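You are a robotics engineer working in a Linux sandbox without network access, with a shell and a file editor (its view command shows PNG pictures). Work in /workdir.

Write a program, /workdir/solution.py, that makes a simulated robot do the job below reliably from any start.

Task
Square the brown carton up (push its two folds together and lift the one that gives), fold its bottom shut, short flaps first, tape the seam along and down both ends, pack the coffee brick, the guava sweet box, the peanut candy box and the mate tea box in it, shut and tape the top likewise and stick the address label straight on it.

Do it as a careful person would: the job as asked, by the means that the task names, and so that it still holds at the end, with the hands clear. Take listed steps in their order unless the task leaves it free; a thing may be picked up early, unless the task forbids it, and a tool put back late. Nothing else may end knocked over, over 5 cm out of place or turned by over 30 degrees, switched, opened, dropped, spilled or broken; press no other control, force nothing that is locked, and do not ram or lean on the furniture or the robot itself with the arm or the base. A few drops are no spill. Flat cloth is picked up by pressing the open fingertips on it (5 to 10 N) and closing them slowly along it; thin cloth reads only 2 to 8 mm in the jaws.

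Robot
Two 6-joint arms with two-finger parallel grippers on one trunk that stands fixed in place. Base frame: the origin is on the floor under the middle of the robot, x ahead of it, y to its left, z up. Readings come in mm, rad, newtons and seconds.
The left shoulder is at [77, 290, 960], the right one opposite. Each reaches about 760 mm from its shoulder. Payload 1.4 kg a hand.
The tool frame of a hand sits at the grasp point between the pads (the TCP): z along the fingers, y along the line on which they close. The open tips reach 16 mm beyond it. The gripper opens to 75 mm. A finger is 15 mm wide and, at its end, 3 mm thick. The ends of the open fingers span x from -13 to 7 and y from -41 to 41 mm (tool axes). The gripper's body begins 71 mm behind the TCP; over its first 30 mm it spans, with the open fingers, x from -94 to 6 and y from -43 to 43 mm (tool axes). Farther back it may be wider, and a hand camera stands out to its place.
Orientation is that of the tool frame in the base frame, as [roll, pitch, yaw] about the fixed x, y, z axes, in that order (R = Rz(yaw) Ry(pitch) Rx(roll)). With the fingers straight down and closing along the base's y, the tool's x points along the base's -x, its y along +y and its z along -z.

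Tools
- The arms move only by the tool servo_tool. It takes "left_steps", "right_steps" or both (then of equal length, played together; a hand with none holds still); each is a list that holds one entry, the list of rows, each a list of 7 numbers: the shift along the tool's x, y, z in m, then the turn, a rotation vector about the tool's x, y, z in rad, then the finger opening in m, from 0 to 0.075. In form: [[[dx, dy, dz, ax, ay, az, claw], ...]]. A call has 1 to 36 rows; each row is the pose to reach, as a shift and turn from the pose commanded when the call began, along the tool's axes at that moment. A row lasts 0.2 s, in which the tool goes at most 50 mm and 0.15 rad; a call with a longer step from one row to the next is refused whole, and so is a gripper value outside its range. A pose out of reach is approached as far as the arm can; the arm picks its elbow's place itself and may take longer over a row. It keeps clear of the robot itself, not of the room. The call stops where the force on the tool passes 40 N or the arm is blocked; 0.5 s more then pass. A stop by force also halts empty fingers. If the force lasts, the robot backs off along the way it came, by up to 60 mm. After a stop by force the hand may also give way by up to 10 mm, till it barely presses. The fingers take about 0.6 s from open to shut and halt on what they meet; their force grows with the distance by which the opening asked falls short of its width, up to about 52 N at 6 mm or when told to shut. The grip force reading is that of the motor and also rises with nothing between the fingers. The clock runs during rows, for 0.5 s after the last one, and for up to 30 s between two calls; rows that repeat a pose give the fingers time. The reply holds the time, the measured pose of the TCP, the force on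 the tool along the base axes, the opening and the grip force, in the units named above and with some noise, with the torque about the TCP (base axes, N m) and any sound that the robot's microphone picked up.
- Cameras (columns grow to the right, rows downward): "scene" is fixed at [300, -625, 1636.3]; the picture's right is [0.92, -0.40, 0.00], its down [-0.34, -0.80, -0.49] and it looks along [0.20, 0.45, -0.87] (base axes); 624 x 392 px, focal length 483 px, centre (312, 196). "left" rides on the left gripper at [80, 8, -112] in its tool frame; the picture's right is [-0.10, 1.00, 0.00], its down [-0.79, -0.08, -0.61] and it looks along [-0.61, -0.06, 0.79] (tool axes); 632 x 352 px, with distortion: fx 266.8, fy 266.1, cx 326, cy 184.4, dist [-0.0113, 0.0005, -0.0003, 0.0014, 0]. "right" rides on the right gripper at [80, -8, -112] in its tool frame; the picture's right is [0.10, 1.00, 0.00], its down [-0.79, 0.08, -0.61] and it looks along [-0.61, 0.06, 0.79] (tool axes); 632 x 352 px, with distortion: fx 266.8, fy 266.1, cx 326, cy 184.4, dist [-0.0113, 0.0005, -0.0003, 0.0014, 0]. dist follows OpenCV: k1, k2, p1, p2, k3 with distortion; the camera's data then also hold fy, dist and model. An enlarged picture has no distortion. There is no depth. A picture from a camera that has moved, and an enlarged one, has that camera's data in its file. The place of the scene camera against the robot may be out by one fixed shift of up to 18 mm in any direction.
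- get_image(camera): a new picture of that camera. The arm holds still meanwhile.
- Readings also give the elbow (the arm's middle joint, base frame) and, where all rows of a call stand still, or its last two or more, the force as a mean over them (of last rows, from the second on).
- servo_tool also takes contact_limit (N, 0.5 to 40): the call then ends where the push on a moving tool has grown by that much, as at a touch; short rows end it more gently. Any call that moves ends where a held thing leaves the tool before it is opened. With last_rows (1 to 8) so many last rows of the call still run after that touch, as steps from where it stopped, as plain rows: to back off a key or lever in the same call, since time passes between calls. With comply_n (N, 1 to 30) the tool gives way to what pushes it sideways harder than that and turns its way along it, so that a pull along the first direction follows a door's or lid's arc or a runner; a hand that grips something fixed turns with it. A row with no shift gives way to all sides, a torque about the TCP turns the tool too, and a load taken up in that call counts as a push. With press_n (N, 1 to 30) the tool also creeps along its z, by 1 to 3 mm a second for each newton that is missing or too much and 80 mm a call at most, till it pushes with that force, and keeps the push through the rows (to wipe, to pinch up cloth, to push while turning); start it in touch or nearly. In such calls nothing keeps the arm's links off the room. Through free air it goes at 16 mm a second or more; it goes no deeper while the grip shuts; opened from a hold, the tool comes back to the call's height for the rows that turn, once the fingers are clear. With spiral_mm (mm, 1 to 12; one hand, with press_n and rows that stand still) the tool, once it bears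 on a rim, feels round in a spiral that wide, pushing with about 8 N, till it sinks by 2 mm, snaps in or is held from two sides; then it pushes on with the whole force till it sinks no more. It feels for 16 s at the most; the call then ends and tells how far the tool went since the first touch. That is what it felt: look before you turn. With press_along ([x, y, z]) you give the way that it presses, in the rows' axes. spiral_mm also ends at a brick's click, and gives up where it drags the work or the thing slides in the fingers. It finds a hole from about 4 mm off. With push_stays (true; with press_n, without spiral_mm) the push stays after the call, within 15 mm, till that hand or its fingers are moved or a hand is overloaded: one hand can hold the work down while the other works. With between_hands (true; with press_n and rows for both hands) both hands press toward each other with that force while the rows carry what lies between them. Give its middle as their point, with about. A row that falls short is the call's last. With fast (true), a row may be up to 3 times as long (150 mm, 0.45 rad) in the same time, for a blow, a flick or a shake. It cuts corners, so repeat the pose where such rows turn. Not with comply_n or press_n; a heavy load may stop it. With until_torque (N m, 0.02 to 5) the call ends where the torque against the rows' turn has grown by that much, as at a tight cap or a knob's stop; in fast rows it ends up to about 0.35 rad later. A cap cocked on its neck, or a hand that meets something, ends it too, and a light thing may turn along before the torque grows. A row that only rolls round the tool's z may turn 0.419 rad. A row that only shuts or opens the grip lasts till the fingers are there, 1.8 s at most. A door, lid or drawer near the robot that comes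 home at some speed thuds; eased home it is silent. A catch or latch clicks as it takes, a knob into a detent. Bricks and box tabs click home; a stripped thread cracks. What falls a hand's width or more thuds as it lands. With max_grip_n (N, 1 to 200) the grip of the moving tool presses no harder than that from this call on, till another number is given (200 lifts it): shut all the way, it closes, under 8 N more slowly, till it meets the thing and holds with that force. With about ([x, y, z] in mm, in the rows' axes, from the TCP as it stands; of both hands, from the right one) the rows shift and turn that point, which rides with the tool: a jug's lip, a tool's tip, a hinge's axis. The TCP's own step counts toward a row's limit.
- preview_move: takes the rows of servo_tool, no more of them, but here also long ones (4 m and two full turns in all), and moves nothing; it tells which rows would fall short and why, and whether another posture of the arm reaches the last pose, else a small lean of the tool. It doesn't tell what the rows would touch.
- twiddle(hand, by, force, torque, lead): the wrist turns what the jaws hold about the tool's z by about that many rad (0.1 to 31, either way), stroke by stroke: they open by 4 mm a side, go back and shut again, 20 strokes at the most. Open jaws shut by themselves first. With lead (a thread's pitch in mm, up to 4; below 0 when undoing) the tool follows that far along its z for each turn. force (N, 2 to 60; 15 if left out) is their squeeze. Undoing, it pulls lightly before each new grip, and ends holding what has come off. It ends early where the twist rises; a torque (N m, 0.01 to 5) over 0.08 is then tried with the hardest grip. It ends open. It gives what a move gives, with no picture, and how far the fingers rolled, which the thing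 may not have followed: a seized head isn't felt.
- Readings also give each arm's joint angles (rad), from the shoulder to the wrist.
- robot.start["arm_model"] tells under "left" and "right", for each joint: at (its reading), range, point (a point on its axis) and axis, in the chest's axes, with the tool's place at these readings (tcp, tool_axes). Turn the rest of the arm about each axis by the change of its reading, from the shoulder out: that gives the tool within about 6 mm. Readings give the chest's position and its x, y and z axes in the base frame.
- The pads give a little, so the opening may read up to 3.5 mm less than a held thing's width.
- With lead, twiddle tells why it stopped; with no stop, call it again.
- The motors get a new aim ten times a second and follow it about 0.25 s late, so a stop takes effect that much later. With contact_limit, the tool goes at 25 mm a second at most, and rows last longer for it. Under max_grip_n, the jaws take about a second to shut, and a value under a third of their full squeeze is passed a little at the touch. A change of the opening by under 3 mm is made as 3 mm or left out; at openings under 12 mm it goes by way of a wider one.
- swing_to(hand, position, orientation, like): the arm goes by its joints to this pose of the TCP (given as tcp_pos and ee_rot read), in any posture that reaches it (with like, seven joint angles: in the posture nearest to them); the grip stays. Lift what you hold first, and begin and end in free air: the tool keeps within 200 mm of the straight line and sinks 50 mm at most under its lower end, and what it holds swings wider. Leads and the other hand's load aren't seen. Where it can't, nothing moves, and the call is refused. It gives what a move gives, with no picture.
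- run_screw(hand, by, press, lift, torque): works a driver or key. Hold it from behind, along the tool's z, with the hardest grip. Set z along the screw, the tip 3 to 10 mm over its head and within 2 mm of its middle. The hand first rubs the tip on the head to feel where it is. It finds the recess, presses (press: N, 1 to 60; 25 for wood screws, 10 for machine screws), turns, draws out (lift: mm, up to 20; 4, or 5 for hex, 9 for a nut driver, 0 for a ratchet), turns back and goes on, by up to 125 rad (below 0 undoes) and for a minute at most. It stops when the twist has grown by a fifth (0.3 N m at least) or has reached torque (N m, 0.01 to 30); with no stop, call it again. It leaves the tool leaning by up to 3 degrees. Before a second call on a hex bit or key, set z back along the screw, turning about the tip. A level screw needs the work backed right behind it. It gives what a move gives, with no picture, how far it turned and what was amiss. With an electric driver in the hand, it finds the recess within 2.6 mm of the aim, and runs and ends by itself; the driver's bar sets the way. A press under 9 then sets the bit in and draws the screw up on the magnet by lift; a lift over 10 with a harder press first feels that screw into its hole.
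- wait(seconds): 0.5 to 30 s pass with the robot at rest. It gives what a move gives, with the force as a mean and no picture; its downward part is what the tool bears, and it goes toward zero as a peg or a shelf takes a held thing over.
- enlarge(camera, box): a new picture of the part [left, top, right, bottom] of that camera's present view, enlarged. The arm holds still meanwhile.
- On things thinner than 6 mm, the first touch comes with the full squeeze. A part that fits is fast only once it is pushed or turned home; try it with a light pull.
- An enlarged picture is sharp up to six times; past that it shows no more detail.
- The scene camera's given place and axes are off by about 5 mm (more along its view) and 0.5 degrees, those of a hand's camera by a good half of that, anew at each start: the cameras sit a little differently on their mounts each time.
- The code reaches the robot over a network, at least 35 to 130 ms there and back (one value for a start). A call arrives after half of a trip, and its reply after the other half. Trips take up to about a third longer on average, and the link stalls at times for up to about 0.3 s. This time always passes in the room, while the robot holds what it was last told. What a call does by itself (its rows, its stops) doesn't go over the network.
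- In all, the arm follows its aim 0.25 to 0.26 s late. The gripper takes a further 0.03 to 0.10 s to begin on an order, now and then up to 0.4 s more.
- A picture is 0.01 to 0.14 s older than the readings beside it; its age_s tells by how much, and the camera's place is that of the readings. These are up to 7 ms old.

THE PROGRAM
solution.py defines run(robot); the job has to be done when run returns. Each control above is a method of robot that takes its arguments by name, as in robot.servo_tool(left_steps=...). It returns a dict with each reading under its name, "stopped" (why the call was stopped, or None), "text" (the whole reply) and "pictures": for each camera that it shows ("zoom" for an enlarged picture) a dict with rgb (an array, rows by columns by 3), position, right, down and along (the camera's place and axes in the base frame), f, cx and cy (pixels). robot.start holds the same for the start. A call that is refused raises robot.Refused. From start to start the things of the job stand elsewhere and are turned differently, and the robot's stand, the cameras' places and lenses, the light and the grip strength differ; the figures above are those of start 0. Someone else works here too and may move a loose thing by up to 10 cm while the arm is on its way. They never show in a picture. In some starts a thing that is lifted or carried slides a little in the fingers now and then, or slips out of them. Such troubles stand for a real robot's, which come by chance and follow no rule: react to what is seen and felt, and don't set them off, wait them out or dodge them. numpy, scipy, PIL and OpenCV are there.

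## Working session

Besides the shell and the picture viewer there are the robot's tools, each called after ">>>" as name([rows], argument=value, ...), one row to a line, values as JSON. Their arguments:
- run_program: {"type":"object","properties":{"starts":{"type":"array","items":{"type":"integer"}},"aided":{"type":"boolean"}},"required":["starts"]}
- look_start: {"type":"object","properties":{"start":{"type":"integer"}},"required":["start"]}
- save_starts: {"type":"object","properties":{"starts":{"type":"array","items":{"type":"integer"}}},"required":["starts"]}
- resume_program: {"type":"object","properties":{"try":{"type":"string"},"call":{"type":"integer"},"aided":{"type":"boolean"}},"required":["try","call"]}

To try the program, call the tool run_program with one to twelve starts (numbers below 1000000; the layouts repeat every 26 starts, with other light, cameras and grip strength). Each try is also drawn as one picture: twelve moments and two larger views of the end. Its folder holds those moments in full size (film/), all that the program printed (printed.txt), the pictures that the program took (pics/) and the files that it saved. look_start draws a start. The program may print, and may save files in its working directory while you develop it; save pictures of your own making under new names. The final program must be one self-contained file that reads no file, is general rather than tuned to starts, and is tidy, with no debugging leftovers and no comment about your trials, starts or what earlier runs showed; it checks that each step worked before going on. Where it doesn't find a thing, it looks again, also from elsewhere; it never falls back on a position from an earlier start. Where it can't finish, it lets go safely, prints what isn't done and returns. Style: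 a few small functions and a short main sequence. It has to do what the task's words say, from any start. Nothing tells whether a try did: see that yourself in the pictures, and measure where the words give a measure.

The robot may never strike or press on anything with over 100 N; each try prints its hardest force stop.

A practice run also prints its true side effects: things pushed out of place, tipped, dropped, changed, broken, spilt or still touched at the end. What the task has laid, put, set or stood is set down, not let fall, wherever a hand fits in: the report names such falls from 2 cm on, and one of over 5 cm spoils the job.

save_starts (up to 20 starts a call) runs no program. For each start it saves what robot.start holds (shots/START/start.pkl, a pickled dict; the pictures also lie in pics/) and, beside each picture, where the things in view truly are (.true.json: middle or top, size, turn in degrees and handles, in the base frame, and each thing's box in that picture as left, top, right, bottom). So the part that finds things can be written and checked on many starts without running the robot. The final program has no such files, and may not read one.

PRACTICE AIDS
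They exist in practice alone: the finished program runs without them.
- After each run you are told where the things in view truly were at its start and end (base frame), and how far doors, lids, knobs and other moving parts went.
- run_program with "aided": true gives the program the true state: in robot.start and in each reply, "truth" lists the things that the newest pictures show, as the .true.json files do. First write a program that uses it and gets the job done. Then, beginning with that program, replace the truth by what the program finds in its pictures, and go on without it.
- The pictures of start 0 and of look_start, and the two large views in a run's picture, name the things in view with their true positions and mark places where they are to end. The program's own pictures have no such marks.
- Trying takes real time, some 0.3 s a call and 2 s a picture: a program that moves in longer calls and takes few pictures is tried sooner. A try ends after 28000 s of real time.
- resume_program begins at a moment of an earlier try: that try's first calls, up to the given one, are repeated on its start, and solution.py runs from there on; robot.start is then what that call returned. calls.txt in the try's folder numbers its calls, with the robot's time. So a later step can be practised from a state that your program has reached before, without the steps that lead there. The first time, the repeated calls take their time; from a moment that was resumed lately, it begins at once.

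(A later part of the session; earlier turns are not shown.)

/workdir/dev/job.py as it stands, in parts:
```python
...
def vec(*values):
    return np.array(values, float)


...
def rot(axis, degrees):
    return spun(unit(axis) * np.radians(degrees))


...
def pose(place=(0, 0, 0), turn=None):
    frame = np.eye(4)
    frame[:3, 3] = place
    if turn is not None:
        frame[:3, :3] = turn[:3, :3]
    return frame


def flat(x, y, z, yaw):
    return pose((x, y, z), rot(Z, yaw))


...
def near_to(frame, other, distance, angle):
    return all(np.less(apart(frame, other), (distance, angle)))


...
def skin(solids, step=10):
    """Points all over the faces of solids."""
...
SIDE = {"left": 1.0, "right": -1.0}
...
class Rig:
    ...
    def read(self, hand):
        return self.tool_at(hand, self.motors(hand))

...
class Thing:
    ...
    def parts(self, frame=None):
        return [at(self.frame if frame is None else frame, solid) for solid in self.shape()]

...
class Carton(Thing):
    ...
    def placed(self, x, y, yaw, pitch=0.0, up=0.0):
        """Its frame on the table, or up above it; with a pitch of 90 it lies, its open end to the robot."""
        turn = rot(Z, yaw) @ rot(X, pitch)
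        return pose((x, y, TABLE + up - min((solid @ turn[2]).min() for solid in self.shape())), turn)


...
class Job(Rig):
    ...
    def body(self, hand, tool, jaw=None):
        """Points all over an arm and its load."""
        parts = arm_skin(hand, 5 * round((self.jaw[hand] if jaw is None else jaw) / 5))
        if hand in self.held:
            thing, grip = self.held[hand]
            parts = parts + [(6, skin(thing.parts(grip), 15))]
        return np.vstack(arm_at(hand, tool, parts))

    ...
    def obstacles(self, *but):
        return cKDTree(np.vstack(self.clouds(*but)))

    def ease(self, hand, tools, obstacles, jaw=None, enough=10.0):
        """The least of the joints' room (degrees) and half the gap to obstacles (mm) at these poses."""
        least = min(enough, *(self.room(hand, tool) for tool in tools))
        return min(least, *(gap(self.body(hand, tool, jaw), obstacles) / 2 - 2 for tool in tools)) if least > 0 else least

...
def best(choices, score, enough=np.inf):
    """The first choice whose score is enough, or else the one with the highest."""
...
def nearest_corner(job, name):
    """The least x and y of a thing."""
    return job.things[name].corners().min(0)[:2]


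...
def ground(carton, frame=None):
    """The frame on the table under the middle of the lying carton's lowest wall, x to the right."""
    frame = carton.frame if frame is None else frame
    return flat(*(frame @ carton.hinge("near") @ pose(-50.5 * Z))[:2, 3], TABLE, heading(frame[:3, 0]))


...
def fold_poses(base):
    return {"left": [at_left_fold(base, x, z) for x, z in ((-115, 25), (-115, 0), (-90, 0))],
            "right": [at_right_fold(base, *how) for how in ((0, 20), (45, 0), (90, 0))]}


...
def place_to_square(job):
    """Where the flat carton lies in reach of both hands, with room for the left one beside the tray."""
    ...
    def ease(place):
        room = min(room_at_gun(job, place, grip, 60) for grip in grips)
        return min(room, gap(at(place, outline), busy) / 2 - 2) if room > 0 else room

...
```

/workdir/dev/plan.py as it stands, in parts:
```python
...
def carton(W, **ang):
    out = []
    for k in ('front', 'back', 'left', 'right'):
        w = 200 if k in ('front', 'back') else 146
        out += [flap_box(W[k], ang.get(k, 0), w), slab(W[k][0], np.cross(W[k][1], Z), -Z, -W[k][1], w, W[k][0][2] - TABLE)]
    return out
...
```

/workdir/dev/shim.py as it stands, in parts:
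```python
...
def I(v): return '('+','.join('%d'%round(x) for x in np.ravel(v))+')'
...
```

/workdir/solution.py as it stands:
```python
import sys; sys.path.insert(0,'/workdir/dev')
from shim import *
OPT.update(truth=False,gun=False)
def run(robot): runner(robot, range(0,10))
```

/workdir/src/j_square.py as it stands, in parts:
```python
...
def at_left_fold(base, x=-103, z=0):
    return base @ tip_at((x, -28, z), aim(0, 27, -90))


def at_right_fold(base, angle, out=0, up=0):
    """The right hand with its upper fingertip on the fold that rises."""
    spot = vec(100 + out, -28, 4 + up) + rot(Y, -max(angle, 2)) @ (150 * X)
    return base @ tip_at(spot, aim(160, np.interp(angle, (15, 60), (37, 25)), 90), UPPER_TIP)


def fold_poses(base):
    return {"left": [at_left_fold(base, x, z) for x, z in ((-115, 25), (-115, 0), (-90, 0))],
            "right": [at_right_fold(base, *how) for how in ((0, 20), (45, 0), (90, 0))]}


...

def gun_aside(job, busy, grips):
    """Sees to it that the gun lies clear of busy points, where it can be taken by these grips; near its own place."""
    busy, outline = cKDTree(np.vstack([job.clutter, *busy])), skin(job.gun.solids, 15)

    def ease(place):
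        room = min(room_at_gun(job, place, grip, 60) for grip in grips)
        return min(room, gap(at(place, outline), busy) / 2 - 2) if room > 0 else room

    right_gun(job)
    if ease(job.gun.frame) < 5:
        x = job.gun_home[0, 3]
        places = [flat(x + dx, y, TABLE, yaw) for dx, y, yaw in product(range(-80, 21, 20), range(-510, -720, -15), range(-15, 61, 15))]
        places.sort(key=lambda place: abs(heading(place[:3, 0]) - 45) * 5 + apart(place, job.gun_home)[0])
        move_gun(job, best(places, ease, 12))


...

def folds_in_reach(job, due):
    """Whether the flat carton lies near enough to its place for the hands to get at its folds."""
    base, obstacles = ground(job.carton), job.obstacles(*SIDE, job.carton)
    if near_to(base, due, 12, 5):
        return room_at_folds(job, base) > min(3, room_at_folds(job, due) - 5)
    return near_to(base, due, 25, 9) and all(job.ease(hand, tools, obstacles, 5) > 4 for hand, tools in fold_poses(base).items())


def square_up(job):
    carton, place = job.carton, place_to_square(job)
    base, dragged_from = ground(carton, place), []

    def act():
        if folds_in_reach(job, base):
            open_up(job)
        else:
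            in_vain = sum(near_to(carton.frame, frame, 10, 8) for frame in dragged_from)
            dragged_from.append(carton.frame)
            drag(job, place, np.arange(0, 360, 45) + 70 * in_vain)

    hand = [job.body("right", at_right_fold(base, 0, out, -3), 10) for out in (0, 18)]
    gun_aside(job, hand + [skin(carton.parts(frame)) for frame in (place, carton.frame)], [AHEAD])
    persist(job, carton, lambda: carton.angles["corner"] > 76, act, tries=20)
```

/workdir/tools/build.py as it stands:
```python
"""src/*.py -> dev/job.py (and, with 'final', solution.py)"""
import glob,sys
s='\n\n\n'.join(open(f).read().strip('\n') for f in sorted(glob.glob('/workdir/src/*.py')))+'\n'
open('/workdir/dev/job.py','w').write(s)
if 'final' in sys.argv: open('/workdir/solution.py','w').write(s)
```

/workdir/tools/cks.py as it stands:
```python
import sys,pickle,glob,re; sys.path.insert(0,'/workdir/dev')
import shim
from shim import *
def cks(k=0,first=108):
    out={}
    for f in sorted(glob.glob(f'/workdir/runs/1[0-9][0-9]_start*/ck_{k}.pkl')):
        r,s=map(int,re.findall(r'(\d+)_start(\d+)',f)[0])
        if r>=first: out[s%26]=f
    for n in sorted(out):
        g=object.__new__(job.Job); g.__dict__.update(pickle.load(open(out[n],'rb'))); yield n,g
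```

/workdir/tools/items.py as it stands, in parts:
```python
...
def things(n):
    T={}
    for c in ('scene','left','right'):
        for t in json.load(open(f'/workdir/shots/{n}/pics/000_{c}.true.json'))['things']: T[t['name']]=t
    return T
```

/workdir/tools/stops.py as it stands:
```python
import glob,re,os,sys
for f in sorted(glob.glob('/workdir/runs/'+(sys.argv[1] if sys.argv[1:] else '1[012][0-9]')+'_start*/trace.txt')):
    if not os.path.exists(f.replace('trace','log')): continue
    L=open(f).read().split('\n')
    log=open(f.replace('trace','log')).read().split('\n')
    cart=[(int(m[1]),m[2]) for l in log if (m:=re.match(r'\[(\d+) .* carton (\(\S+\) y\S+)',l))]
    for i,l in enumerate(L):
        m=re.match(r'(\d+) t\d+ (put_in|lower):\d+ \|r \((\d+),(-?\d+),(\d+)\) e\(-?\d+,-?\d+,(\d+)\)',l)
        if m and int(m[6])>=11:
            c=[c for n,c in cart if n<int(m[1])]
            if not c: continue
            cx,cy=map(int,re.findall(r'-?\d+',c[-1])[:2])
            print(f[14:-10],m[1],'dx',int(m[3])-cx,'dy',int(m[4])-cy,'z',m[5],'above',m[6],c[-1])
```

>>> run_program(starts=[136,140,141,143,145,147,168], aided=true)

```text
start 136: the program ran to its end; ended at 1239 s after 561 calls; force stops 0; side effects: none; picture: runs/127_start136/film.png
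truly, at the start (base frame, mm): brown carton middle [410.0, -250.0, 742.0], turned -90.0 degrees; coffee brick middle [404.0, 14.0, 764.0], turned 99.0 degrees; brown carton inside top [365.0, -250.0, 818.0], turned -90.0 degrees; guava sweet box middle [391.0, 113.0, 761.0], turned 94.0 degrees; peanut candy box middle [319.0, 3.0, 763.0], turned 96.0 degrees; mate tea box middle [306.0, 102.0, 764.0], turned 100.0 degrees; address label middle [522.0, 0.0, 815.0], turned -90.0 degrees; brown carton left bottom flap middle [325.0, -225.0, 748.0], turned to 0.0 degrees (shut 90.0, open 0.0); brown carton front bottom flap middle [321.0, -250.0, 742.0], turned to 0.0 degrees (shut 90.0, open 0.0); brown carton left wall middle [410.0, -225.0, 748.0], turned to 2.0 degrees (shut 90.0, open 0.0); brown carton back bottom flap middle [321.0, -400.0, 751.0], turned to 0.0 degrees (shut 90.0, open 0.0); brown carton left top flap middle [495.0, -225.0, 748.0], turned to 0.0 degrees (shut 90.0, open 0.0); brown carton back wall middle [410.0, -400.0, 751.0], turned to 178.0 degrees (shut 90.0, open 0.0); brown carton front top flap middle [499.0, -250.0, 742.0], turned to 0.0 degrees (shut 90.0, open 0.0); brown carton right bottom flap middle [325.0, -425.0, 744.0], turned to -0.0 degrees (shut 90.0, open 0.0); brown carton right wall middle [410.0, -425.0, 744.0], turned to 2.0 degrees (shut 90.0, open 0.0)
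truly, at the end (base frame, mm): brown carton middle [481.0, -153.0, 792.0], turned -48.0 degrees; address label middle [412.0, -228.0, 845.0], turned -140.0 degrees; brown carton back top flap middle [396.0, -231.0, 843.0], turned to 90.3 degrees (shut 90.0, open 0.0); brown carton right top flap middle [467.0, -252.0, 839.0], turned to 89.9 degrees (shut 90.0, open 0.0); brown carton back wall middle [368.0, -256.0, 792.0], turned to 90.4 degrees (shut 90.0, open 0.0); brown carton front top flap middle [453.0, -178.0, 843.0], turned to 90.2 degrees (shut 90.0, open 0.0); brown carton left top flap middle [382.0, -157.0, 839.0], turned to 89.9 degrees (shut 90.0, open 0.0); brown carton right wall middle [493.0, -280.0, 792.0], turned to 89.6 degrees (shut 90.0, open 0.0); brown carton left wall middle [356.0, -129.0, 792.0], turned to 89.6 degrees (shut 90.0, open 0.0); red tape gun middle [437.0, -597.0, 769.0], turned -2.0 degrees; label feeder middle [555.0, 0.0, 777.0], turned -90.0 degrees; pantry tray middle [355.0, 58.0, 746.0], turned 97.0 degrees; leaflet middle [790.0, -280.0, 873.0], turned -90.0 degrees
truly, parts that move: brown carton left bottom flap turns from 90 (shut) to 0 (open) degrees: 0 at the start, 0 to 126.1 on the way, 89.7 at the end; brown carton front bottom flap turns from 90 (shut) to 0 (open) degrees: 0 at the start, -2.6 to 90.3 on the way, 90.2 at the end; brown carton left wall turns from 90 (shut) to 0 (open) degrees: 2 at the start, 2 to 135 on the way, 89.6 at the end; brown carton back bottom flap turns from 90 (shut) to 0 (open) degrees: 0 at the start, -11.4 to 90.3 on the way, 90 at the end; brown carton left top flap turns from 90 (shut) to 0 (open) degrees: 0 at the start, -1.3 to 110 on the way, 89.9 at the end; brown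 carton back wall turns from 90 (shut) to 0 (open) degrees: 178 at the start, 45 to 178 on the way, 90.4 at the end; brown carton front top flap turns from 90 (shut) to 0 (open) degrees: 0 at the start, -15.4 to 90.3 on the way, 90.2 at the end; brown carton right bottom flap turns from 90 (shut) to 0 (open) degrees: -0 at the start, -0.4 to 133.6 on the way, 89.7 at the end

start 140: the program ran to its end; ended at 1305 s after 598 calls; force stops 0; side effects: none; picture: runs/127_start140/film.png
truly, at the start (base frame, mm): brown carton middle [394.0, -170.0, 742.0], turned -98.0 degrees; coffee brick middle [339.0, 158.0, 764.0], turned -101.0 degrees; brown carton inside top [350.0, -164.0, 818.0], turned -98.0 degrees; guava sweet box middle [316.0, 60.0, 761.0], turned -106.0 degrees; peanut candy box middle [422.0, 139.0, 763.0], turned -104.0 degrees; mate tea box middle [400.0, 41.0, 764.0], turned -100.0 degrees; address label middle [526.0, 20.0, 815.0], turned -90.0 degrees; pantry tray middle [369.0, 99.0, 746.0], turned -103.0 degrees; brown carton left bottom flap middle [314.0, -134.0, 748.0], turned to 0.0 degrees (shut 90.0, open 0.0); brown carton front bottom flap middle [306.0, -158.0, 742.0], turned to 0.0 degrees (shut 90.0, open 0.0); brown carton left wall middle [398.0, -146.0, 748.0], turned to 2.0 degrees (shut 90.0, open 0.0); brown carton back bottom flap middle [285.0, -306.0, 751.0], turned to 0.0 degrees (shut 90.0, open 0.0); label feeder middle [559.0, 19.0, 777.0], turned -90.0 degrees; brown carton back wall middle [373.0, -319.0, 751.0], turned to 178.0 degrees (shut 90.0, open 0.0); brown carton left top flap middle [482.0, -158.0, 748.0], turned to 0.0 degrees (shut 90.0, open 0.0); brown carton right bottom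 flap middle [286.0, -332.0, 744.0], turned to -0.0 degrees (shut 90.0, open 0.0)
truly, at the end (base frame, mm): brown carton middle [481.0, -154.0, 792.0], turned -47.0 degrees; address label middle [403.0, -233.0, 845.0], turned -138.0 degrees; brown carton back top flap middle [397.0, -233.0, 843.0], turned to 90.2 degrees (shut 90.0, open 0.0); brown carton right top flap middle [468.0, -254.0, 839.0], turned to 89.9 degrees (shut 90.0, open 0.0); brown carton back wall middle [368.0, -259.0, 792.0], turned to 90.4 degrees (shut 90.0, open 0.0); brown carton front top flap middle [453.0, -180.0, 843.0], turned to 90.2 degrees (shut 90.0, open 0.0); brown carton left top flap middle [382.0, -160.0, 839.0], turned to 89.9 degrees (shut 90.0, open 0.0); brown carton right wall middle [494.0, -282.0, 792.0], turned to 89.6 degrees (shut 90.0, open 0.0); brown carton left wall middle [355.0, -132.0, 792.0], turned to 89.6 degrees (shut 90.0, open 0.0); red tape gun middle [421.0, -596.0, 769.0], turned 19.0 degrees; label feeder middle [559.0, 19.0, 777.0], turned -90.0 degrees
truly, parts that move: brown carton left bottom flap turns from 90 (shut) to 0 (open) degrees: 0 at the start, 0 to 122.6 on the way, 89.7 at the end; brown carton front bottom flap turns from 90 (shut) to 0 (open) degrees: 0 at the start, -2.6 to 90.3 on the way, 90.2 at the end; brown carton left wall turns from 90 (shut) to 0 (open) degrees: 2 at the start, 2 to 135 on the way, 89.6 at the end; brown carton back bottom flap turns from 90 (shut) to 0 (open) degrees: 0 at the start, -12 to 90.3 on the way, 90 at the end; brown carton back wall turns from 90 (shut) to 0 (open) degrees: 178 at the start, 45 to 178 on the way, 90.4 at the end; brown carton left top flap turns from 90 (shut) to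 0 (open) degrees: 0 at the start, -2.1 to 111.1 on the way, 89.9 at the end; brown carton right bottom flap turns from 90 (shut) to 0 (open) degrees: -0 at the start, -0.1 to 131.2 on the way, 89.7 at the end; brown carton front top flap turns from 90 (shut) to 0 (open) degrees: 0 at the start, -10.5 to 90.3 on the way, 90.2 at the end
Once more, as the fold didn't give.

start 141: the program ran to its end; ended at 1290 s after 574 calls; force stops 0; side effects: none; picture: runs/127_start141/film.png
truly, at the start (base frame, mm): brown carton middle [398.0, -199.0, 742.0], turned -88.0 degrees; coffee brick middle [399.0, -22.0, 764.0], turned 83.0 degrees; brown carton inside top [353.0, -201.0, 818.0], turned -88.0 degrees; guava sweet box middle [416.0, 77.0, 761.0], turned 78.0 degrees; peanut candy box middle [314.0, -8.0, 763.0], turned 80.0 degrees; mate tea box middle [331.0, 91.0, 764.0], turned 84.0 degrees; address label middle [522.0, 50.0, 815.0], turned -90.0 degrees; brown carton left wall middle [397.0, -174.0, 748.0], turned to 2.0 degrees (shut 90.0, open 0.0); pantry tray middle [365.0, 34.0, 746.0], turned 81.0 degrees; brown carton left bottom flap middle [312.0, -177.0, 748.0], turned to 0.0 degrees (shut 90.0, open 0.0); brown carton front bottom flap middle [309.0, -202.0, 742.0], turned to 0.0 degrees (shut 90.0, open 0.0); brown carton back wall middle [402.0, -349.0, 751.0], turned to 178.0 degrees (shut 90.0, open 0.0); brown carton back bottom flap middle [313.0, -352.0, 751.0], turned to 0.0 degrees (shut 90.0, open 0.0); brown carton left top flap middle [482.0, -172.0, 748.0], turned to 0.0 degrees (shut 90.0, open 0.0); brown carton front top flap middle [486.0, -197.0, 742.0], turned to 0.0 degrees (shut 90.0, open 0.0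); brown carton right bottom flap middle [317.0, -377.0, 744.0], turned to -0.0 degrees (shut 90.0, open 0.0)
truly, at the end (base frame, mm): brown carton middle [480.0, -179.0, 792.0], turned -50.0 degrees; address label middle [398.0, -252.0, 845.0], turned -140.0 degrees; brown carton back top flap middle [392.0, -254.0, 843.0], turned to 90.2 degrees (shut 90.0, open 0.0); brown carton right top flap middle [463.0, -277.0, 839.0], turned to 89.9 degrees (shut 90.0, open 0.0); brown carton back wall middle [363.0, -279.0, 792.0], turned to 90.2 degrees (shut 90.0, open 0.0); brown carton front top flap middle [451.0, -203.0, 843.0], turned to 90.2 degrees (shut 90.0, open 0.0); brown carton right wall middle [487.0, -306.0, 792.0], turned to 89.8 degrees (shut 90.0, open 0.0); brown carton left top flap middle [380.0, -180.0, 839.0], turned to 89.9 degrees (shut 90.0, open 0.0); brown carton back bottom flap middle [392.0, -254.0, 742.0], turned to 90.0 degrees (shut 90.0, open 0.0); red tape gun middle [406.0, -517.0, 769.0], turned 4.0 degrees; brown carton left wall middle [355.0, -151.0, 792.0], turned to 89.8 degrees (shut 90.0, open 0.0); pantry tray middle [365.0, 34.0, 746.0], turned 81.0 degrees
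truly, parts that move: brown carton left wall turns from 90 (shut) to 0 (open) degrees: 2 at the start, 2 to 135 on the way, 89.8 at the end; brown carton left bottom flap turns from 90 (shut) to 0 (open) degrees: 0 at the start, 0 to 126.8 on the way, 89.7 at the end; brown carton front bottom flap turns from 90 (shut) to 0 (open) degrees: 0 at the start, -1.5 to 90.3 on the way, 90 at the end; brown carton back wall turns from 90 (shut) to 0 (open) degrees: 178 at the start, 45 to 178 on the way, 90.2 at the end; brown carton back bottom flap turns from 90 (shut) to 0 (open) degrees: 0 at the start, -12.8 to 90.3 on the way, 90 at the end; brown carton left top flap turns from 90 (shut) to 0 (open) degrees: 0 at the start, -1.4 to 111.8 on the way, 89.9 at the end; brown carton front top flap turns from 90 (shut) to 0 (open) degrees: 0 at the start, -13.1 to 90.3 on the way, 90.2 at the end; brown carton right bottom flap turns from 90 (shut) to 0 (open) degrees: -0 at the start, -0.1 to 130.3 on the way, 89.7 at the end

start 143: the program ran to its end; ended at 1277 s after 590 calls; force stops 0; side effects: none; picture: runs/127_start143/film.png
truly, at the start (base frame, mm): brown carton middle [453.0, -134.0, 742.0], turned -65.0 degrees; coffee brick middle [361.0, 164.0, 764.0], turned -95.0 degrees; brown carton inside top [412.0, -153.0, 818.0], turned -65.0 degrees; guava sweet box middle [349.0, 64.0, 761.0], turned -100.0 degrees; peanut candy box middle [446.0, 154.0, 763.0], turned -98.0 degrees; mate tea box middle [434.0, 54.0, 764.0], turned -94.0 degrees; address label middle [571.0, 94.0, 815.0], turned -80.0 degrees; brown carton left bottom flap middle [365.0, -148.0, 748.0], turned to 0.0 degrees (shut 90.0, open 0.0); brown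 carton front bottom flap middle [372.0, -172.0, 742.0], turned to 0.0 degrees (shut 90.0, open 0.0); brown carton left wall middle [442.0, -112.0, 748.0], turned to 2.0 degrees (shut 90.0, open 0.0); pantry tray middle [398.0, 109.0, 746.0], turned -97.0 degrees; brown carton left top flap middle [518.0, -75.0, 748.0], turned to 0.0 degrees (shut 90.0, open 0.0); brown carton back bottom flap middle [437.0, -308.0, 751.0], turned to 0.0 degrees (shut 90.0, open 0.0); brown carton front top flap middle [533.0, -96.0, 742.0], turned to 0.0 degrees (shut 90.0, open 0.0); brown carton right bottom flap middle [451.0, -329.0, 744.0], turned to -0.0 degrees (shut 90.0, open 0.0); brown carton back wall middle [517.0, -270.0, 751.0], turned to 178.0 degrees (shut 90.0, open 0.0)
truly, at the end (base frame, mm): brown carton middle [479.0, -154.0, 792.0], turned -48.0 degrees; address label middle [402.0, -233.0, 845.0], turned -140.0 degrees; brown carton back top flap middle [394.0, -232.0, 843.0], turned to 90.3 degrees (shut 90.0, open 0.0); brown carton right top flap middle [466.0, -252.0, 839.0], turned to 90.0 degrees (shut 90.0, open 0.0); brown carton back wall middle [366.0, -257.0, 792.0], turned to 90.1 degrees (shut 90.0, open 0.0); brown carton left top flap middle [380.0, -158.0, 839.0], turned to 90.0 degrees (shut 90.0, open 0.0); brown carton front top flap middle [451.0, -179.0, 843.0], turned to 90.2 degrees (shut 90.0, open 0.0); brown carton right wall middle [491.0, -281.0, 792.0], turned to 89.9 degrees (shut 90.0, open 0.0); brown carton left wall middle [354.0, -130.0, 792.0], turned to 89.9 degrees (shut 90.0, open 0.0); red tape gun middle [502.0, -495.0, 769.0], turned 0.0 degrees
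truly, parts that move: brown carton left bottom flap turns from 90 (shut) to 0 (open) degrees: 0 at the start, 0 to 120.3 on the way, 89.7 at the end; brown carton front bottom flap turns from 90 (shut) to 0 (open) degrees: 0 at the start, -1.5 to 90.3 on the way, 90 at the end; brown carton left wall turns from 90 (shut) to 0 (open) degrees: 2 at the start, 2 to 135 on the way, 89.9 at the end; brown carton left top flap turns from 90 (shut) to 0 (open) degrees: 0 at the start, -1.3 to 110.3 on the way, 90 at the end; brown carton back bottom flap turns from 90 (shut) to 0 (open) degrees: 0 at the start, -11.1 to 90.3 on the way, 90 at the end; brown carton front top flap turns from 90 (shut) to 0 (open) degrees: 0 at the start, -17.2 to 90.3 on the way, 90.2 at the end; brown carton right bottom flap turns from 90 (shut) to 0 (open) degrees: -0 at the start, -0.1 to 131.5 on the way, 89.7 at the end; brown carton back wall turns from 90 (shut) to 0 (open) degrees: 178 at the start, 45 to 178 on the way, 90.1 at the end

start 145: the program ran to its end; ended at 1316 s after 590 calls; force stops 0; side effects: none; picture: runs/127_start145/film.png
truly, at the start (base frame, mm): brown carton middle [434.0, -167.0, 742.0], turned -65.0 degrees; coffee brick middle [369.0, 164.0, 764.0], turned -95.0 degrees; brown carton inside top [394.0, -186.0, 818.0], turned -65.0 degrees; guava sweet box middle [357.0, 65.0, 761.0], turned -100.0 degrees; peanut candy box middle [454.0, 153.0, 763.0], turned -98.0 degrees; mate tea box middle [442.0, 54.0, 764.0], turned -94.0 degrees; address label middle [560.0, 72.0, 815.0], turned -83.0 degrees; brown carton left bottom flap middle [347.0, -180.0, 748.0], turned to 0.0 degrees (shut 90.0, open 0.0); brown carton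 front bottom flap middle [354.0, -205.0, 742.0], turned to 0.0 degrees (shut 90.0, open 0.0); pantry tray middle [406.0, 109.0, 746.0], turned -97.0 degrees; brown carton left wall middle [423.0, -144.0, 748.0], turned to 2.0 degrees (shut 90.0, open 0.0); brown carton back bottom flap middle [417.0, -340.0, 751.0], turned to 0.0 degrees (shut 90.0, open 0.0); brown carton right bottom flap middle [431.0, -362.0, 744.0], turned to -0.0 degrees (shut 90.0, open 0.0); brown carton back wall middle [498.0, -303.0, 751.0], turned to 178.0 degrees (shut 90.0, open 0.0); brown carton left top flap middle [500.0, -108.0, 748.0], turned to 0.0 degrees (shut 90.0, open 0.0); brown carton front top flap middle [515.0, -129.0, 742.0], turned to 0.0 degrees (shut 90.0, open 0.0)
truly, at the end (base frame, mm): brown carton middle [479.0, -160.0, 792.0], turned -49.0 degrees; address label middle [400.0, -234.0, 845.0], turned -139.0 degrees; brown carton back top flap middle [393.0, -237.0, 843.0], turned to 90.2 degrees (shut 90.0, open 0.0); brown carton right top flap middle [464.0, -259.0, 839.0], turned to 89.9 degrees (shut 90.0, open 0.0); brown carton back wall middle [365.0, -262.0, 792.0], turned to 90.6 degrees (shut 90.0, open 0.0); brown carton front top flap middle [451.0, -185.0, 843.0], turned to 90.2 degrees (shut 90.0, open 0.0); brown carton left top flap middle [380.0, -163.0, 839.0], turned to 89.9 degrees (shut 90.0, open 0.0); brown carton right wall middle [489.0, -288.0, 792.0], turned to 89.4 degrees (shut 90.0, open 0.0); brown carton left wall middle [355.0, -135.0, 792.0], turned to 89.4 degrees (shut 90.0, open 0.0); red tape gun middle [499.0, -523.0, 769.0], turned 3.0 degrees
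truly, parts that move: brown carton left bottom flap turns from 90 (shut) to 0 (open) degrees: 0 at the start, -0.1 to 126.5 on the way, 89.7 at the end; brown carton front bottom flap turns from 90 (shut) to 0 (open) degrees: 0 at the start, -1.5 to 90.3 on the way, 90 at the end; brown carton left wall turns from 90 (shut) to 0 (open) degrees: 2 at the start, 2 to 135 on the way, 89.4 at the end; brown carton back bottom flap turns from 90 (shut) to 0 (open) degrees: 0 at the start, -11.6 to 90.3 on the way, 90 at the end; brown carton right bottom flap turns from 90 (shut) to 0 (open) degrees: -0 at the start, -0.1 to 132.7 on the way, 89.7 at the end; brown carton back wall turns from 90 (shut) to 0 (open) degrees: 178 at the start, 45 to 178 on the way, 90.6 at the end; brown carton left top flap turns from 90 (shut) to 0 (open) degrees: 0 at the start, -0.4 to 111.3 on the way, 89.9 at the end; brown carton front top flap turns from 90 (shut) to 0 (open) degrees: 0 at the start, -14.9 to 90.3 on the way, 90.2 at the end

start 147: the program ran to its end; ended at 1408 s after 645 calls; force stops 0; side effects: none; picture: runs/127_start147/film.png
truly, at the start (base frame, mm): brown carton middle [487.0, -77.0, 742.0], turned -91.0 degrees; coffee brick middle [372.0, 210.0, 764.0], turned -85.0 degrees; brown carton inside top [442.0, -76.0, 818.0], turned -91.0 degrees; guava sweet box middle [378.0, 110.0, 761.0], turned -90.0 degrees; peanut candy box middle [458.0, 214.0, 763.0], turned -88.0 degrees; mate tea box middle [464.0, 115.0, 764.0], turned -84.0 degrees; address label middle [576.0, 105.0, 815.0], turned -91.0 degrees; pantry tray middle [418.0, 162.0, 746.0], turned -87.0 degrees; brown carton front bottom flap middle [398.0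, -75.0, 742.0], turned to 0.0 degrees (shut 90.0, open 0.0); brown carton back bottom flap middle [395.0, -225.0, 751.0], turned to 0.0 degrees (shut 90.0, open 0.0); brown carton left bottom flap middle [403.0, -50.0, 748.0], turned to 0.0 degrees (shut 90.0, open 0.0); brown carton right bottom flap middle [398.0, -250.0, 744.0], turned to -0.0 degrees (shut 90.0, open 0.0); brown carton left wall middle [487.0, -52.0, 748.0], turned to 2.0 degrees (shut 90.0, open 0.0); brown carton back wall middle [484.0, -227.0, 751.0], turned to 178.0 degrees (shut 90.0, open 0.0); brown carton right wall middle [483.0, -252.0, 744.0], turned to 2.0 degrees (shut 90.0, open 0.0); label feeder middle [609.0, 105.0, 777.0], turned -91.0 degrees
truly, at the end (base frame, mm): brown carton middle [483.0, -167.0, 792.0], turned -49.0 degrees; address label middle [401.0, -239.0, 845.0], turned -140.0 degrees; brown carton back top flap middle [396.0, -243.0, 843.0], turned to 90.3 degrees (shut 90.0, open 0.0); brown carton right top flap middle [467.0, -265.0, 839.0], turned to 90.0 degrees (shut 90.0, open 0.0); brown carton back wall middle [367.0, -268.0, 792.0], turned to 90.3 degrees (shut 90.0, open 0.0); brown carton front top flap middle [454.0, -192.0, 843.0], turned to 90.2 degrees (shut 90.0, open 0.0); brown carton left top flap middle [383.0, -169.0, 839.0], turned to 90.0 degrees (shut 90.0, open 0.0); brown carton right wall middle [492.0, -294.0, 792.0], turned to 89.7 degrees (shut 90.0, open 0.0); brown carton left wall middle [358.0, -141.0, 792.0], turned to 89.7 degrees (shut 90.0, open 0.0); red tape gun middle [487.0, -454.0, 769.0], turned -2.0 degrees; pantry tray middle [418.0, 162.0, 746.0], turned -87.0 degrees
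truly, parts that move: brown carton front bottom flap turns from 90 (shut) to 0 (open) degrees: 0 at the start, -1.5 to 90.3 on the way, 90 at the end; brown carton back bottom flap turns from 90 (shut) to 0 (open) degrees: 0 at the start, -11.7 to 90.3 on the way, 90 at the end; brown carton left bottom flap turns from 90 (shut) to 0 (open) degrees: 0 at the start, 0 to 125.7 on the way, 89.7 at the end; brown carton right bottom flap turns from 90 (shut) to 0 (open) degrees: -0 at the start, -0.1 to 132.2 on the way, 89.7 at the end; brown carton left wall turns from 90 (shut) to 0 (open) degrees: 2 at the start, 2 to 135 on the way, 89.7 at the end; brown carton back wall turns from 90 (shut) to 0 (open) degrees: 178 at the start, 45 to 178 on the way, 90.3 at the end; brown carton right wall turns from 90 (shut) to 0 (open) degrees: 2 at the start, 2 to 135 on the way, 89.7 at the end; brown carton left top flap turns from 90 (shut) to 0 (open) degrees: 0 at the start, -1.4 to 111 on the way, 90 at the end
Once more, as the guava sweet box slipped out of the fingers.
Once more, as the mate tea box slipped out of the fingers.

start 168: the program ran to its end; ended at 1405 s after 616 calls; force stops 0; side effects: none; picture: runs/127_start168/film.png
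truly, at the start (base frame, mm): brown carton middle [474.0, -240.0, 742.0], turned -76.0 degrees; coffee brick middle [414.0, 108.0, 764.0], turned -88.0 degrees; brown carton inside top [430.0, -251.0, 818.0], turned -76.0 degrees; guava sweet box middle [414.0, 8.0, 761.0], turned -93.0 degrees; peanut candy box middle [500.0, 108.0, 763.0], turned -91.0 degrees; mate tea box middle [500.0, 8.0, 764.0], turned -87.0 degrees; address label middle [608.0, 33.0, 815.0], turned -85.0 degrees; brown carton left bottom flap middle [385.0, -237.0, 748.0], turned to 0.0 degrees (shut 90.0, open 0.0); brown carton front bottom flap middle [387.0, -262.0, 742.0], turned to 0.0 degrees (shut 90.0, open 0.0); brown carton left wall middle [467.0, -216.0, 748.0], turned to 2.0 degrees (shut 90.0, open 0.0); brown carton back bottom flap middle [424.0, -407.0, 751.0], turned to 0.0 degrees (shut 90.0, open 0.0); brown carton left top flap middle [550.0, -195.0, 748.0], turned to 0.0 degrees (shut 90.0, open 0.0); brown carton front top flap middle [560.0, -218.0, 742.0], turned to 0.0 degrees (shut 90.0, open 0.0); brown carton back wall middle [510.0, -386.0, 751.0], turned to 178.0 degrees (shut 90.0, open 0.0); pantry tray middle [457.0, 58.0, 746.0], turned -90.0 degrees; brown carton back top flap middle [597.0, -364.0, 751.0], turned to 0.0 degrees (shut 90.0, open 0.0)
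truly, at the end (base frame, mm): brown carton middle [480.0, -166.0, 792.0], turned -49.0 degrees; coffee brick middle [424.0, -160.0, 767.0], turned -47.0 degrees; address label middle [396.0, -242.0, 845.0], turned -140.0 degrees; brown carton back top flap middle [393.0, -243.0, 843.0], turned to 90.2 degrees (shut 90.0, open 0.0); brown carton right top flap middle [463.0, -265.0, 839.0], turned to 89.9 degrees (shut 90.0, open 0.0); brown carton back wall middle [364.0, -268.0, 792.0], turned to 90.7 degrees (shut 90.0, open 0.0); brown carton front top flap middle [451.0, -191.0, 843.0], turned to 90.2 degrees (shut 90.0, open 0.0); brown carton right wall middle [488.0, -294.0, 792.0], turned to 89.3 degrees (shut 90.0, open 0.0); brown carton left top flap middle [381.0, -168.0, 839.0], turned to 89.9 degrees (shut 90.0, open 0.0); brown carton left wall middle [355.0, -140.0, 792.0], turned to 89.3 degrees (shut 90.0, open 0.0); red tape gun middle [509.0, -584.0, 769.0], turned 0.0 degrees
truly, parts that move: brown carton left bottom flap turns from 90 (shut) to 0 (open) degrees: 0 at the start, 0 to 133.8 on the way, 89.7 at the end; brown carton front bottom flap turns from 90 (shut) to 0 (open) degrees: 0 at the start, -2.3 to 90.3 on the way, 90 at the end; brown carton left wall turns from 90 (shut) to 0 (open) degrees: 2 at the start, 2 to 135 on the way, 89.3 at the end; brown carton back bottom flap turns from 90 (shut) to 0 (open) degrees: 0 at the start, -11.9 to 90.3 on the way, 90 at the end; brown carton left top flap turns from 90 (shut) to 0 (open) degrees: 0 at the start, -2 to 112.9 on the way, 89.9 at the end; brown carton front top flap turns from 90 (shut) to 0 (open) degrees: 0 at the start, -10.5 to 90.3 on the way, 90.2 at the end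; brown carton back wall turns from 90 (shut) to 0 (open) degrees: 178 at the start, 45 to 178 on the way, 90.7 at the end; brown carton back top flap turns from 90 (shut) to 0 (open) degrees: 0 at the start, -4.4 to 90.3 on the way, 90.2 at the end
```

```bash
cd /workdir; grep -E "#|PRINT|!!|NOT SEEN" runs/127_start*/log.txt | sed -E 's/runs\/127_start//; s/\/log.txt://; s/the commanded pose.*//' | cut -c1-170; python3 tools/stops.py 127; grep -E "meet_folds|open_up" runs/127_start140/trace.txt | cut -c1-190 | sed 's/n0 r-*0 f0 l0//' | head -14; cat tools/chk.py | head -40
```

```text
136  # 196 fold_flaps>fold_long_flap:1613 the right forearm leant on something, up to 5 N
140PRINT Once more, as the fold didn't give.
143  # 409 <genexpr>>lower:1982 the right forearm leant on something, up to 6 N
143  # 410 pack_next>put_in:2007 the right forearm leant on something, up to 6 N
145  # 403 <genexpr>>lower:1982 the right forearm leant on something, up to 6 N
145  # 404 pack_next>put_in:2007 the right forearm leant on something, up to 7 N
145  # 405 pack_next>put_in:2008 the right forearm leant on something, up to 7 N
145  # 424 <genexpr>>lower:1982 stopped in row 3 (right hand): the force on the tool changed by as much as was asked; 
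147  # 349 put_in><genexpr>:1099 stopped in row 1 (right hand): the held thing left the tool; 
147PRINT Once more, as the guava sweet box slipped out of the fingers.
147  # 437 bring_near>take_box:1887 stopped in row 3 (left hand): the held thing left the tool; 
147PRINT Once more, as the mate tea box slipped out of the fingers.
168  # 318 stand_up>pinch:1513 left hand out of reach, approached as far as the arm can: row 4 (row 4: the arm would meet the robot's body; short by 9.0 mm and 0.0 rad)
168  # 347 <genexpr>>lower:1982 the right forearm leant on something, up to 6 N
168  # 348 pack_next>put_in:2007 the right forearm leant on something, up to 9 N
168  # 349 pack_next>put_in:2008 the right forearm leant on something, up to 5 N
96 t180 meet_folds:1414 |l (384,-62,763) e(2,1,-2) F(-2,1,0) w0  
97 t185 meet_folds:1415 |r (351,-455,762) e(1,-2,-1) F(-1,1,1) w10  
98 t187 meet_folds:1420 |l (385,-61,750) e(4,3,10) F(-12,9,28) w0 |r (349,-451,744) e(-1,-2,2) F(0,-6,12) w10  
99 t188 meet_folds:1420 |l (387,-67,746) e(8,18,6) F(-10,13,28) w0 |r (348,-446,743) e(-3,-13,2) F(-5,-14,18) w10   *label (526,19,823) y0 t0
100 t190 meet_folds:1425 |l (388,-68,749) e(8,16,1) F(-4,9,13) w0  
101 t191 meet_folds:1425 |r (350,-434,747) e(-1,-1,2) F(0,-2,2) w10  
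102 t192 meet_folds:1427 |l (396,-95,760) e(5,-1,3) F(-1,1,0) w0 |r (345,-408,763) e(-1,1,1) F(-1,-2,-1) w10   *carton (398,-247,746) y-96 t90  c2 *label (526,19,815) y0 t0
103 t194 open_up:1446 |l (394,-135,786) e(0,-1,2) F(0,0,0) w0 |r (341,-355,792) e(-1,0,0) F(1,-2,0) w10  
104 t195 open_up:1446 |l (394,-136,787) e(1,-2,3) F(0,0,1) w0 |r (343,-353,801) e(1,2,1) F(0,-2,-1) w10  
105 t196 open_up:1446 |l (392,-114,769) e(-1,1,-2) F(-2,3,1) w0 |r (345,-365,800) e(0,1,-1) F(1,-1,-1) w10  
106 t197 open_up:1446 |l (391,-96,759) e(-1,4,-2) F(1,0,0) w0 |r (347,-369,814) e(-1,0,-2) F(0,-1,-2) w10  
128 t231 meet_folds:1414 |l (355,-63,765) e(0,1,0) F(-2,1,0) w0  
129 t236 meet_folds:1415 |r (371,-460,763) e(2,-5,1) F(-1,1,1) w10  
130 t237 meet_folds:1417 |r (365,-452,759) e(-4,2,-3) F(2,-2,-2) w10  
"""chk.py RUN [starts]: bottom tape (left cam, scene), contents, top (left cam), end (scene)"""
import sys,glob,os,re,json,cv2,numpy as np
from PIL import Image
sys.path.insert(0,'/workdir/tools'); from mont import mont
def rd(f): return np.array(Image.open(f).convert('RGB'))
def crop(f,c,r=150):
    im=rd(f); j=json.load(open(f[:-3]+'json')); j=j.get('camera',j) if isinstance(j.get('camera'),dict) else j
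    h,w=im.shape[:2]
    if 'zoom' in f: u,v,R=w/2,h/2,min(w/1.25,h)/2*0.9
    else: u,v,R=326,105,105
    k=200/(2*R); return cv2.warpAffine(cv2.GaussianBlur(im,(0,0),max(.3,.4/k)),np.array([[k,0,125-k*u],[0,k,100-k*v]]),(250,200))
ims=[];lab=[]
for d in sorted(glob.glob(f'/workdir/runs/{sys.argv[1]}_*'),key=lambda d:int(d.split('start')[1])):
    s=d.split('start')[1]
    if sys.argv[2:] and s not in sys.argv[2:]: continue
    P={int(os.path.basename(f).split('_')[0]):f for f in glob.glob(d+'/pics/*.png')}
    T=[n for n in sorted(P) if 'left' in P[n] and 'right' in P.get(n+1,'') and 'zoom' in P.get(n+2,'')]
    K=sorted(P); gaps=[(b-a,b) for a,b in zip(K,K[1:]) if b-a>38]   # tape passes
    after=[min(t for t in T if t>=b) for _,b in gaps if b<=T[-1]]
    split=max(range(len(after)-1),key=lambda i:after[i+1]-after[i]) if len(after)>1 else 0
    bot=after[split]; top=T[-1]
    fold=[t for t in T if bot<t<after[min(split+1,len(after)-1)]]
    # the last picture of the right hand before the top's flaps are folded
    def onto(n):
        j=json.load(open(P[n][:-3]+'json')); p,a,dn=(np.array(j[k]) for k in('position','along','down')); a=a-.25*dn; h=p+a*(800-p[2])/a[2]
        return np.hypot(h[0]-425,h[1]+225)<110 and p[2]>1000
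    full=max(n for n in K if bot<n<fold[-2] and 'right' in P[n] and 'left' not in P.get(n-1,'') and onto(n))
    for n in (bot,bot+2,full,top,K[-1]): ims.append(crop(P[n],None)); lab.append(f'{s}:{n}')
    print(s,'passes',len(after),after)
mont(ims,'/workdir/view/m.png',5,1,lab)
```

```bash
cd /workdir && grep "square_up " runs/127_start140/log.txt | cut -c1-120; cd tools && python3 - <<'E'
from cks import *
for n,g in cks():
    place=place_to_square(g); base=ground(g.carton,place); obs=g.obstacles(*SIDE,g.carton,g.gun,g.things['tray'])
    def e(base): return min(g.ease(h,t,obs,5,20) for h,t in fold_poses(base).items())
    x,y=base[:2,3]
    print(n,I(base[:2,3]),I(g.things['label'].frame[:2,3]),*['|'+''.join('%3.0f'%e(flat(x+dx,y+dy,TABLE,-90+o)) for o in (-4,0,4)) for dx,dy in ((0,0),(10,0),(0,10),(-15,0),(0,-15),(0,-30),(-30,0))])
E
```

```text
[95 t=176] L4 square_up carton (395,-255,746) y-94 t90 n0 r0 f0 l0 c2 e(-3,1,0) q46
[115 t=211] L5 square_up carton (397,-246,746) y-96 t90 n0 r0 f0 l0 c2 e(-1,1,0) q46
[127 t=227] L7 square_up carton (391,-253,746) y-88 t90 n0 r0 f0 l0 c2 (no truth) q46
[155 t=281] L8 square_up carton (390,-233,818) y-90 t90 n0 r0 f0 l0 c81 e(-2,0,0) q42
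0 (440,-204) (606,27) | 10 11  8 |  9 10  6 | 10 11 10 | 11 11 10 | 10 10  3 |  9  9 -7 | 11 12 11
1 (426,-106) (567,157) |  3  3  3 |  3  3  3 |  3  3  2 |  3  3  3 |  3  4  3 |  9  9  9 |  3  3  3
2 (426,-192) (572,81) |  9  8  6 |  8  8  6 |  5  4  3 |  9  8  6 | 11 11 10 | 10 11  9 |  9  8  6
3 (460,-146) (618,104) |  8  8  8 |  8  8  9 |  6  6  5 |  7  7  8 | 10 11 10 |  7 11 10 |  7  7  7
4 (441,-142) (573,140) |  3  3  3 |  3  3  3 |  3  3  3 |  3  3  3 |  8  8  7 | 11 11 11 |  3  3  3
5 (390,-255) (519,-1) |  3  3  3 |  3  3  3 |  2  2  2 |  3  3  3 |  3  3  1 |  6  4-12 |  3  3  3
6 (390,-221) (518,-3) | -1  3  3 | -0 -0  3 | -1  3  3 |  3  3  3 | -1  4  7 |  5  6  3 |  3  3  3
7 (390,-208) (525,51) |  6  5  6 |  6  6  6 |  4  3  3 |  4  4  5 | 12 11 11 | 11 11 10 |  4  4  5
8 (390,-275) (523,-45) |  1  4 -2 | -0  3 -8 |  1  4  3 |  4  4  2 |  3  2-12 | -0 -7-13 |  4  4  4
9 (438,-229) (568,51) |  3  3  3 |  3  3  3 |  1  2  1 |  3  3  3 |  3  3  3 | -1  5 -6 |  3  3  3
10 (390,-182) (523,21) |  0  3  3 | -0  2  3 |  0  3  3 |  3  3  3 | -0  5  4 | -0  7 10 |  3  3  3
11 (390,-245) (519,48) |  3  3  3 |  3  3  3 |  3  3  2 |  3  3  3 |  4  4  3 |  9  8 -1 |  3  3  3
12 (420,-220) (605,35) |  4  3  3 |  4  3  3 |  3  3  3 |  4  3  6 |  3  8  6 | -1  5  1 |  5  6  6
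13 (431,-169) (566,91) |  3  3  3 |  3  3  3 |  3  3  3 |  3  3  3 |  5  4  4 | 10 10  9 |  3  3  3
14 (425,-256) (616,-1) |  3  3  2 |  3  3 -6 |  2  3  2 |  3  4  6 |  4  3 -9 |  1 -0-10 |  4  6  6
15 (423,-167) (556,71) |  2  3  3 | -1  3  3 |  1  3  3 |  3  3  3 |  5  4  3 | 11 10  8 |  3  3  3
16 (426,-220) (560,56) |  3  3  3 |  3  3  3 |  3  3  3 |  3  3  3 |  6  5  5 |  9 10  4 |  3  3  3
17 (441,-111) (572,104) | -2  3  3 | -1  0  3 | -1  3  3 |  3  3  3 | -1  5  5 |  4  6 12 |  3  3  3
18 (439,-222) (569,1) | -1  3  3 | -1  0  3 | -1  3  3 |  3  3  3 |  1  5  6 | -1  5 -1 |  3  3  3
19 (426,-168) (569,83) |  3  3  3 |  3  3  3 |  1  1  1 |  3  3  3 |  3  3  3 |  7  8  6 |  3  3  3
20 (434,-200) (570,85) |  7  4  4 |  7  7  4 |  6  4  3 |  4  3  4 | 10 10 10 | 10 10  7 |  3  3  3
21 (432,-220) (570,8) |  5 11  9 |  1  6  9 |  4 10 10 | 11 11 10 |  7 10  9 |  3  8  4 | 11 12 11
22 (410,-265) (610,-16) |  3  3  3 |  3  3  3 |  3  3  3 |  3  3  3 |  4  4  3 |  1  6 -7 |  3  3  3
23 (420,-249) (618,73) |  3  3  3 |  3  3  3 |  3  3  3 |  3  3  6 |  5  5  0 |  0  6 -9 |  3  6  6
24 (460,-154) (619,114) |  3  3  3 |  3  3  3 |  2  2  3 |  3  3  3 |  4  3  3 |  8  8  7 |  3  3  6
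25 (421,-209) (566,34) |  3  3  3 |  3  3  3 |  3  3  3 |  3  3  3 |  5  5  4 | 10 10  9 |  3  3  3
```

```bash
cd /workdir && sed -n 1,62p src/h_job.py; grep -n -A4 "^def gap" src/*.py
```

```text
# ---------------------------------------------------------------- the robot among the things

STAND = skin([block((60, 135), (-450, 450), (860, 885)), block((140, 160), (-450, 450), (740, 862))], 14)
SIGHT = unit(vec(-0.42, 0, 0.9))  # where a hand's camera sees best, in the tool's axes


class Missed(Trouble):
    """A grip or a push that failed, and may be tried again once the thing has been found anew."""

    def __init__(self, text, thing=None):
        super().__init__(text)
        self.thing = thing


class Job(Rig):
    """The rig, with what it knows of the things on the table."""

    def __init__(self, robot):
        super().__init__(robot)
        self.things, self.clutter, self.held = make_things(), np.zeros((0, 3)), {}
        self.carton, self.gun, self.label = (self.things[name] for name in ("carton", "tape gun", "label"))
        self.last_missed = np.eye(4)  # where a thing was not seen from close by

    def play(self, ways, jaws=None, hold=0, **options):
        done = super().play(ways, jaws, hold, **options)
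        for hand, (thing, grip) in list(self.held.items()):
            thing.frame = self.read(hand) @ grip
            if hand in ways and not done and "left the tool" in self.now["text"]:
                self.let_go(hand)
                raise Missed(f"the {thing.name} slipped out of the fingers", thing)
        return done

    def hold(self, hand, thing):
        self.held[hand] = (thing, inv(self.read(hand)) @ thing.frame)
        self.weight[hand] = (thing.weight, at(inv(self.read(hand)), thing.middle()))

    def let_go(self, hand):
        self.held.pop(hand, None)
        self.weight[hand] = (0, TIP)

    def carrying(self, hand, frame):
        """The tool's pose for the held thing to lie in this frame."""
        return frame @ inv(self.held[hand][1])

    def body(self, hand, tool, jaw=None):
        """Points all over an arm and its load."""
        parts = arm_skin(hand, 5 * round((self.jaw[hand] if jaw is None else jaw) / 5))
        if hand in self.held:
            thing, grip = self.held[hand]
            parts = parts + [(6, skin(thing.parts(grip), 15))]
        return np.vstack(arm_at(hand, tool, parts))

    def clouds(self, *but):
        """Points all over each thing and arm but these."""
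        loads = [thing for thing, _ in self.held.values()]
        things = [thing for thing in self.things.values() if thing not in (*but, *loads) and thing.frame is not None]
        arms = [self.body(hand, self.read(hand)) for hand in SIDE if hand not in but]
        return [STAND, self.clutter, *arms, *(skin(thing.parts()) for thing in things)]

    def obstacles(self, *but):
        return cKDTree(np.vstack(self.clouds(*but)))

src/h_job.py:161:def gap(points, obstacles):
src/h_job.py-162-    return min(obstacles.query(points, distance_upper_bound=40)[0].min(), 40)
src/h_job.py-163-
src/h_job.py-164-
src/h_job.py-165-def best(choices, score, enough=np.inf):
```

```bash
cd /workdir/tools && python3 - <<'E'
from cks import *
for n,g in cks():
    if n not in (1,4,6,8,10,17,18,22): continue
    place=place_to_square(g); base=ground(g.carton,place)
    out={}
    for k,t in enumerate(fold_poses(base)['left']):
        B=g.body('left',t,5)
        for nm,th in list(g.things.items())+[('clutter',None)]:
            if nm in('carton','tape gun'): continue
            P=g.clutter if th is None else skin(th.parts())
            d,i=cKDTree(P).query(B); j=d.argmin()
            if d[j]<16 and d[j]<out.get(nm,(99,))[0]: out[nm]=(round(d[j]),k,I(at(inv(t),B[j])),I(B[j]))
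    print(n,out)
E
```

```text
1 {'mate tea box': (10, 1, '(-76,44,-66)', '(474,86,793)'), 'guava sweet box': (16, 1, '(6,44,-66)', '(392,86,793)')}
4 {'mate tea box': (10, 1, '(-39,44,-66)', '(452,49,793)'), 'guava sweet box': (16, 1, '(6,44,-66)', '(407,49,793)')}
6 {'label': (12, 1, '(-94,24,-84)', '(456,-39,818)'), 'coffee brick': (10, 1, '(-21,44,-66)', '(383,-29,793)')}
8 {'peanut candy box': (12, 1, '(-30,44,-66)', '(392,-83,793)')}
10 {'mate tea box': (10, 1, '(-12,44,-66)', '(374,10,793)')}
17 {'label': (14, 0, '(-94,44,-66)', '(507,80,818)'), 'mate tea box': (10, 1, '(-76,44,-66)', '(489,80,793)')}
18 {'label': (14, 0, '(-94,44,-66)', '(505,-31,818)'), 'coffee brick': (10, 1, '(6,44,-66)', '(405,-31,793)')}
22 {'coffee brick': (10, 1, '(6,44,-66)', '(376,-73,793)')}
```

```bash
cd /workdir && python3 - <<'E'
import re
s=open('src/j_square.py').read()
a=s.index('def fold_poses'); b=s.index('def gun_aside')
s=s[:a]+'''def ease_at_folds(job, base, obstacles):
    return min(job.ease("left", [at_left_fold(base, *how) for how in ((-115, 25), (-115, 0), (-90, 0))], obstacles, 0),
               job.ease("right", [at_right_fold(base, *how) for how in ((0, 20), (45, 0), (90, 0))], obstacles, 10))


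def place_to_square(job):
    """Where the flat carton lies in reach of both hands, with room for the left one beside the tray and the label."""
    carton, (front, edge), (x, y) = job.carton, nearest_corner(job, "tray"), job.carton.frame[:2, 3]
    obstacles = job.obstacles(*SIDE, carton, job.gun, job.things["tray"])
    left_fold = min(edge - 64, nearest_corner(job, "feeder")[1] - 25, max(y + 175, -120))
    x = max(min(x, 460 if left_fold > -140 else 430, nearest_corner(job, "label")[0] - 80), 390)
    places = [carton.placed(max(x - nearer, front + 50, 382), left_fold - 175, -90, 90) for nearer in range(0, 57, 8)]
    return best(places, lambda place: min(ease_at_folds(job, ground(carton, place) @ flat(0, 0, 0, off), obstacles)
                                          for off in (-5, 4)), 2.5)


'''+s[b:]
a=s.index('def folds_in_reach'); b=s.index('def square_up')
s=s[:a]+'''def folds_in_reach(job, due):
    """Whether the flat carton lies near enough to its place for the hands to get at its folds."""
    base = ground(job.carton)
    if near_to(base, due, 12, 5):
        obstacles = job.obstacles(*SIDE, job.carton, job.things["tray"])
        return ease_at_folds(job, base, obstacles) > min(2, ease_at_folds(job, due, obstacles) - 1)
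    return near_to(base, due, 25, 9) and ease_at_folds(job, base, job.obstacles(*SIDE, job.carton)) > 4


'''+s[b:]
open('src/j_square.py','w').write(s)
E
python3 tools/build.py; cd tools && python3 - <<'E'
from cks import *
rng=np.random.default_rng(0)
for n,g in cks():
    t=time.time(); place=place_to_square(g); t=time.time()-t; base=ground(g.carton,place); g.gun.frame=flat(500,-800,740,0); ok=0
    for k in range(40):
        g.carton.frame=pose(vec(*rng.normal(0,4,2),0))@place@pose((0,0,0),rot(Y,rng.normal(0,3))); ok+=folds_in_reach(g,base)
    print(n,I(base[:2,3]),ok,'%.1fs'%t,end='; ')
E
```

```text
0 (452,-204) 35 0.0s; 1 (426,-106) 34 0.0s; 2 (426,-192) 40 0.0s; 3 (460,-146) 39 0.0s; 4 (441,-142) 36 0.0s; 5 (390,-255) 38 0.0s; 6 (390,-221) 22 0.2s; 7 (390,-208) 40 0.0s; 8 (382,-275) 33 0.2s; 9 (438,-229) 35 0.0s; 10 (382,-182) 27 0.2s; 11 (390,-245) 33 0.0s; 12 (428,-220) 35 0.1s; 13 (431,-169) 33 0.0s; 14 (425,-256) 34 0.2s; 15 (415,-167) 36 0.1s; 16 (426,-220) 31 0.0s; 17 (425,-111) 35 0.1s; 18 (423,-222) 32 0.1s; 19 (426,-168) 35 0.0s; 20 (434,-200) 40 0.0s; 21 (432,-220) 37 0.0s; 22 (430,-265) 32 0.0s; 23 (430,-249) 35 0.0s; 24 (460,-154) 36 0.0s; 25 (421,-209) 32 0.0s; 
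```

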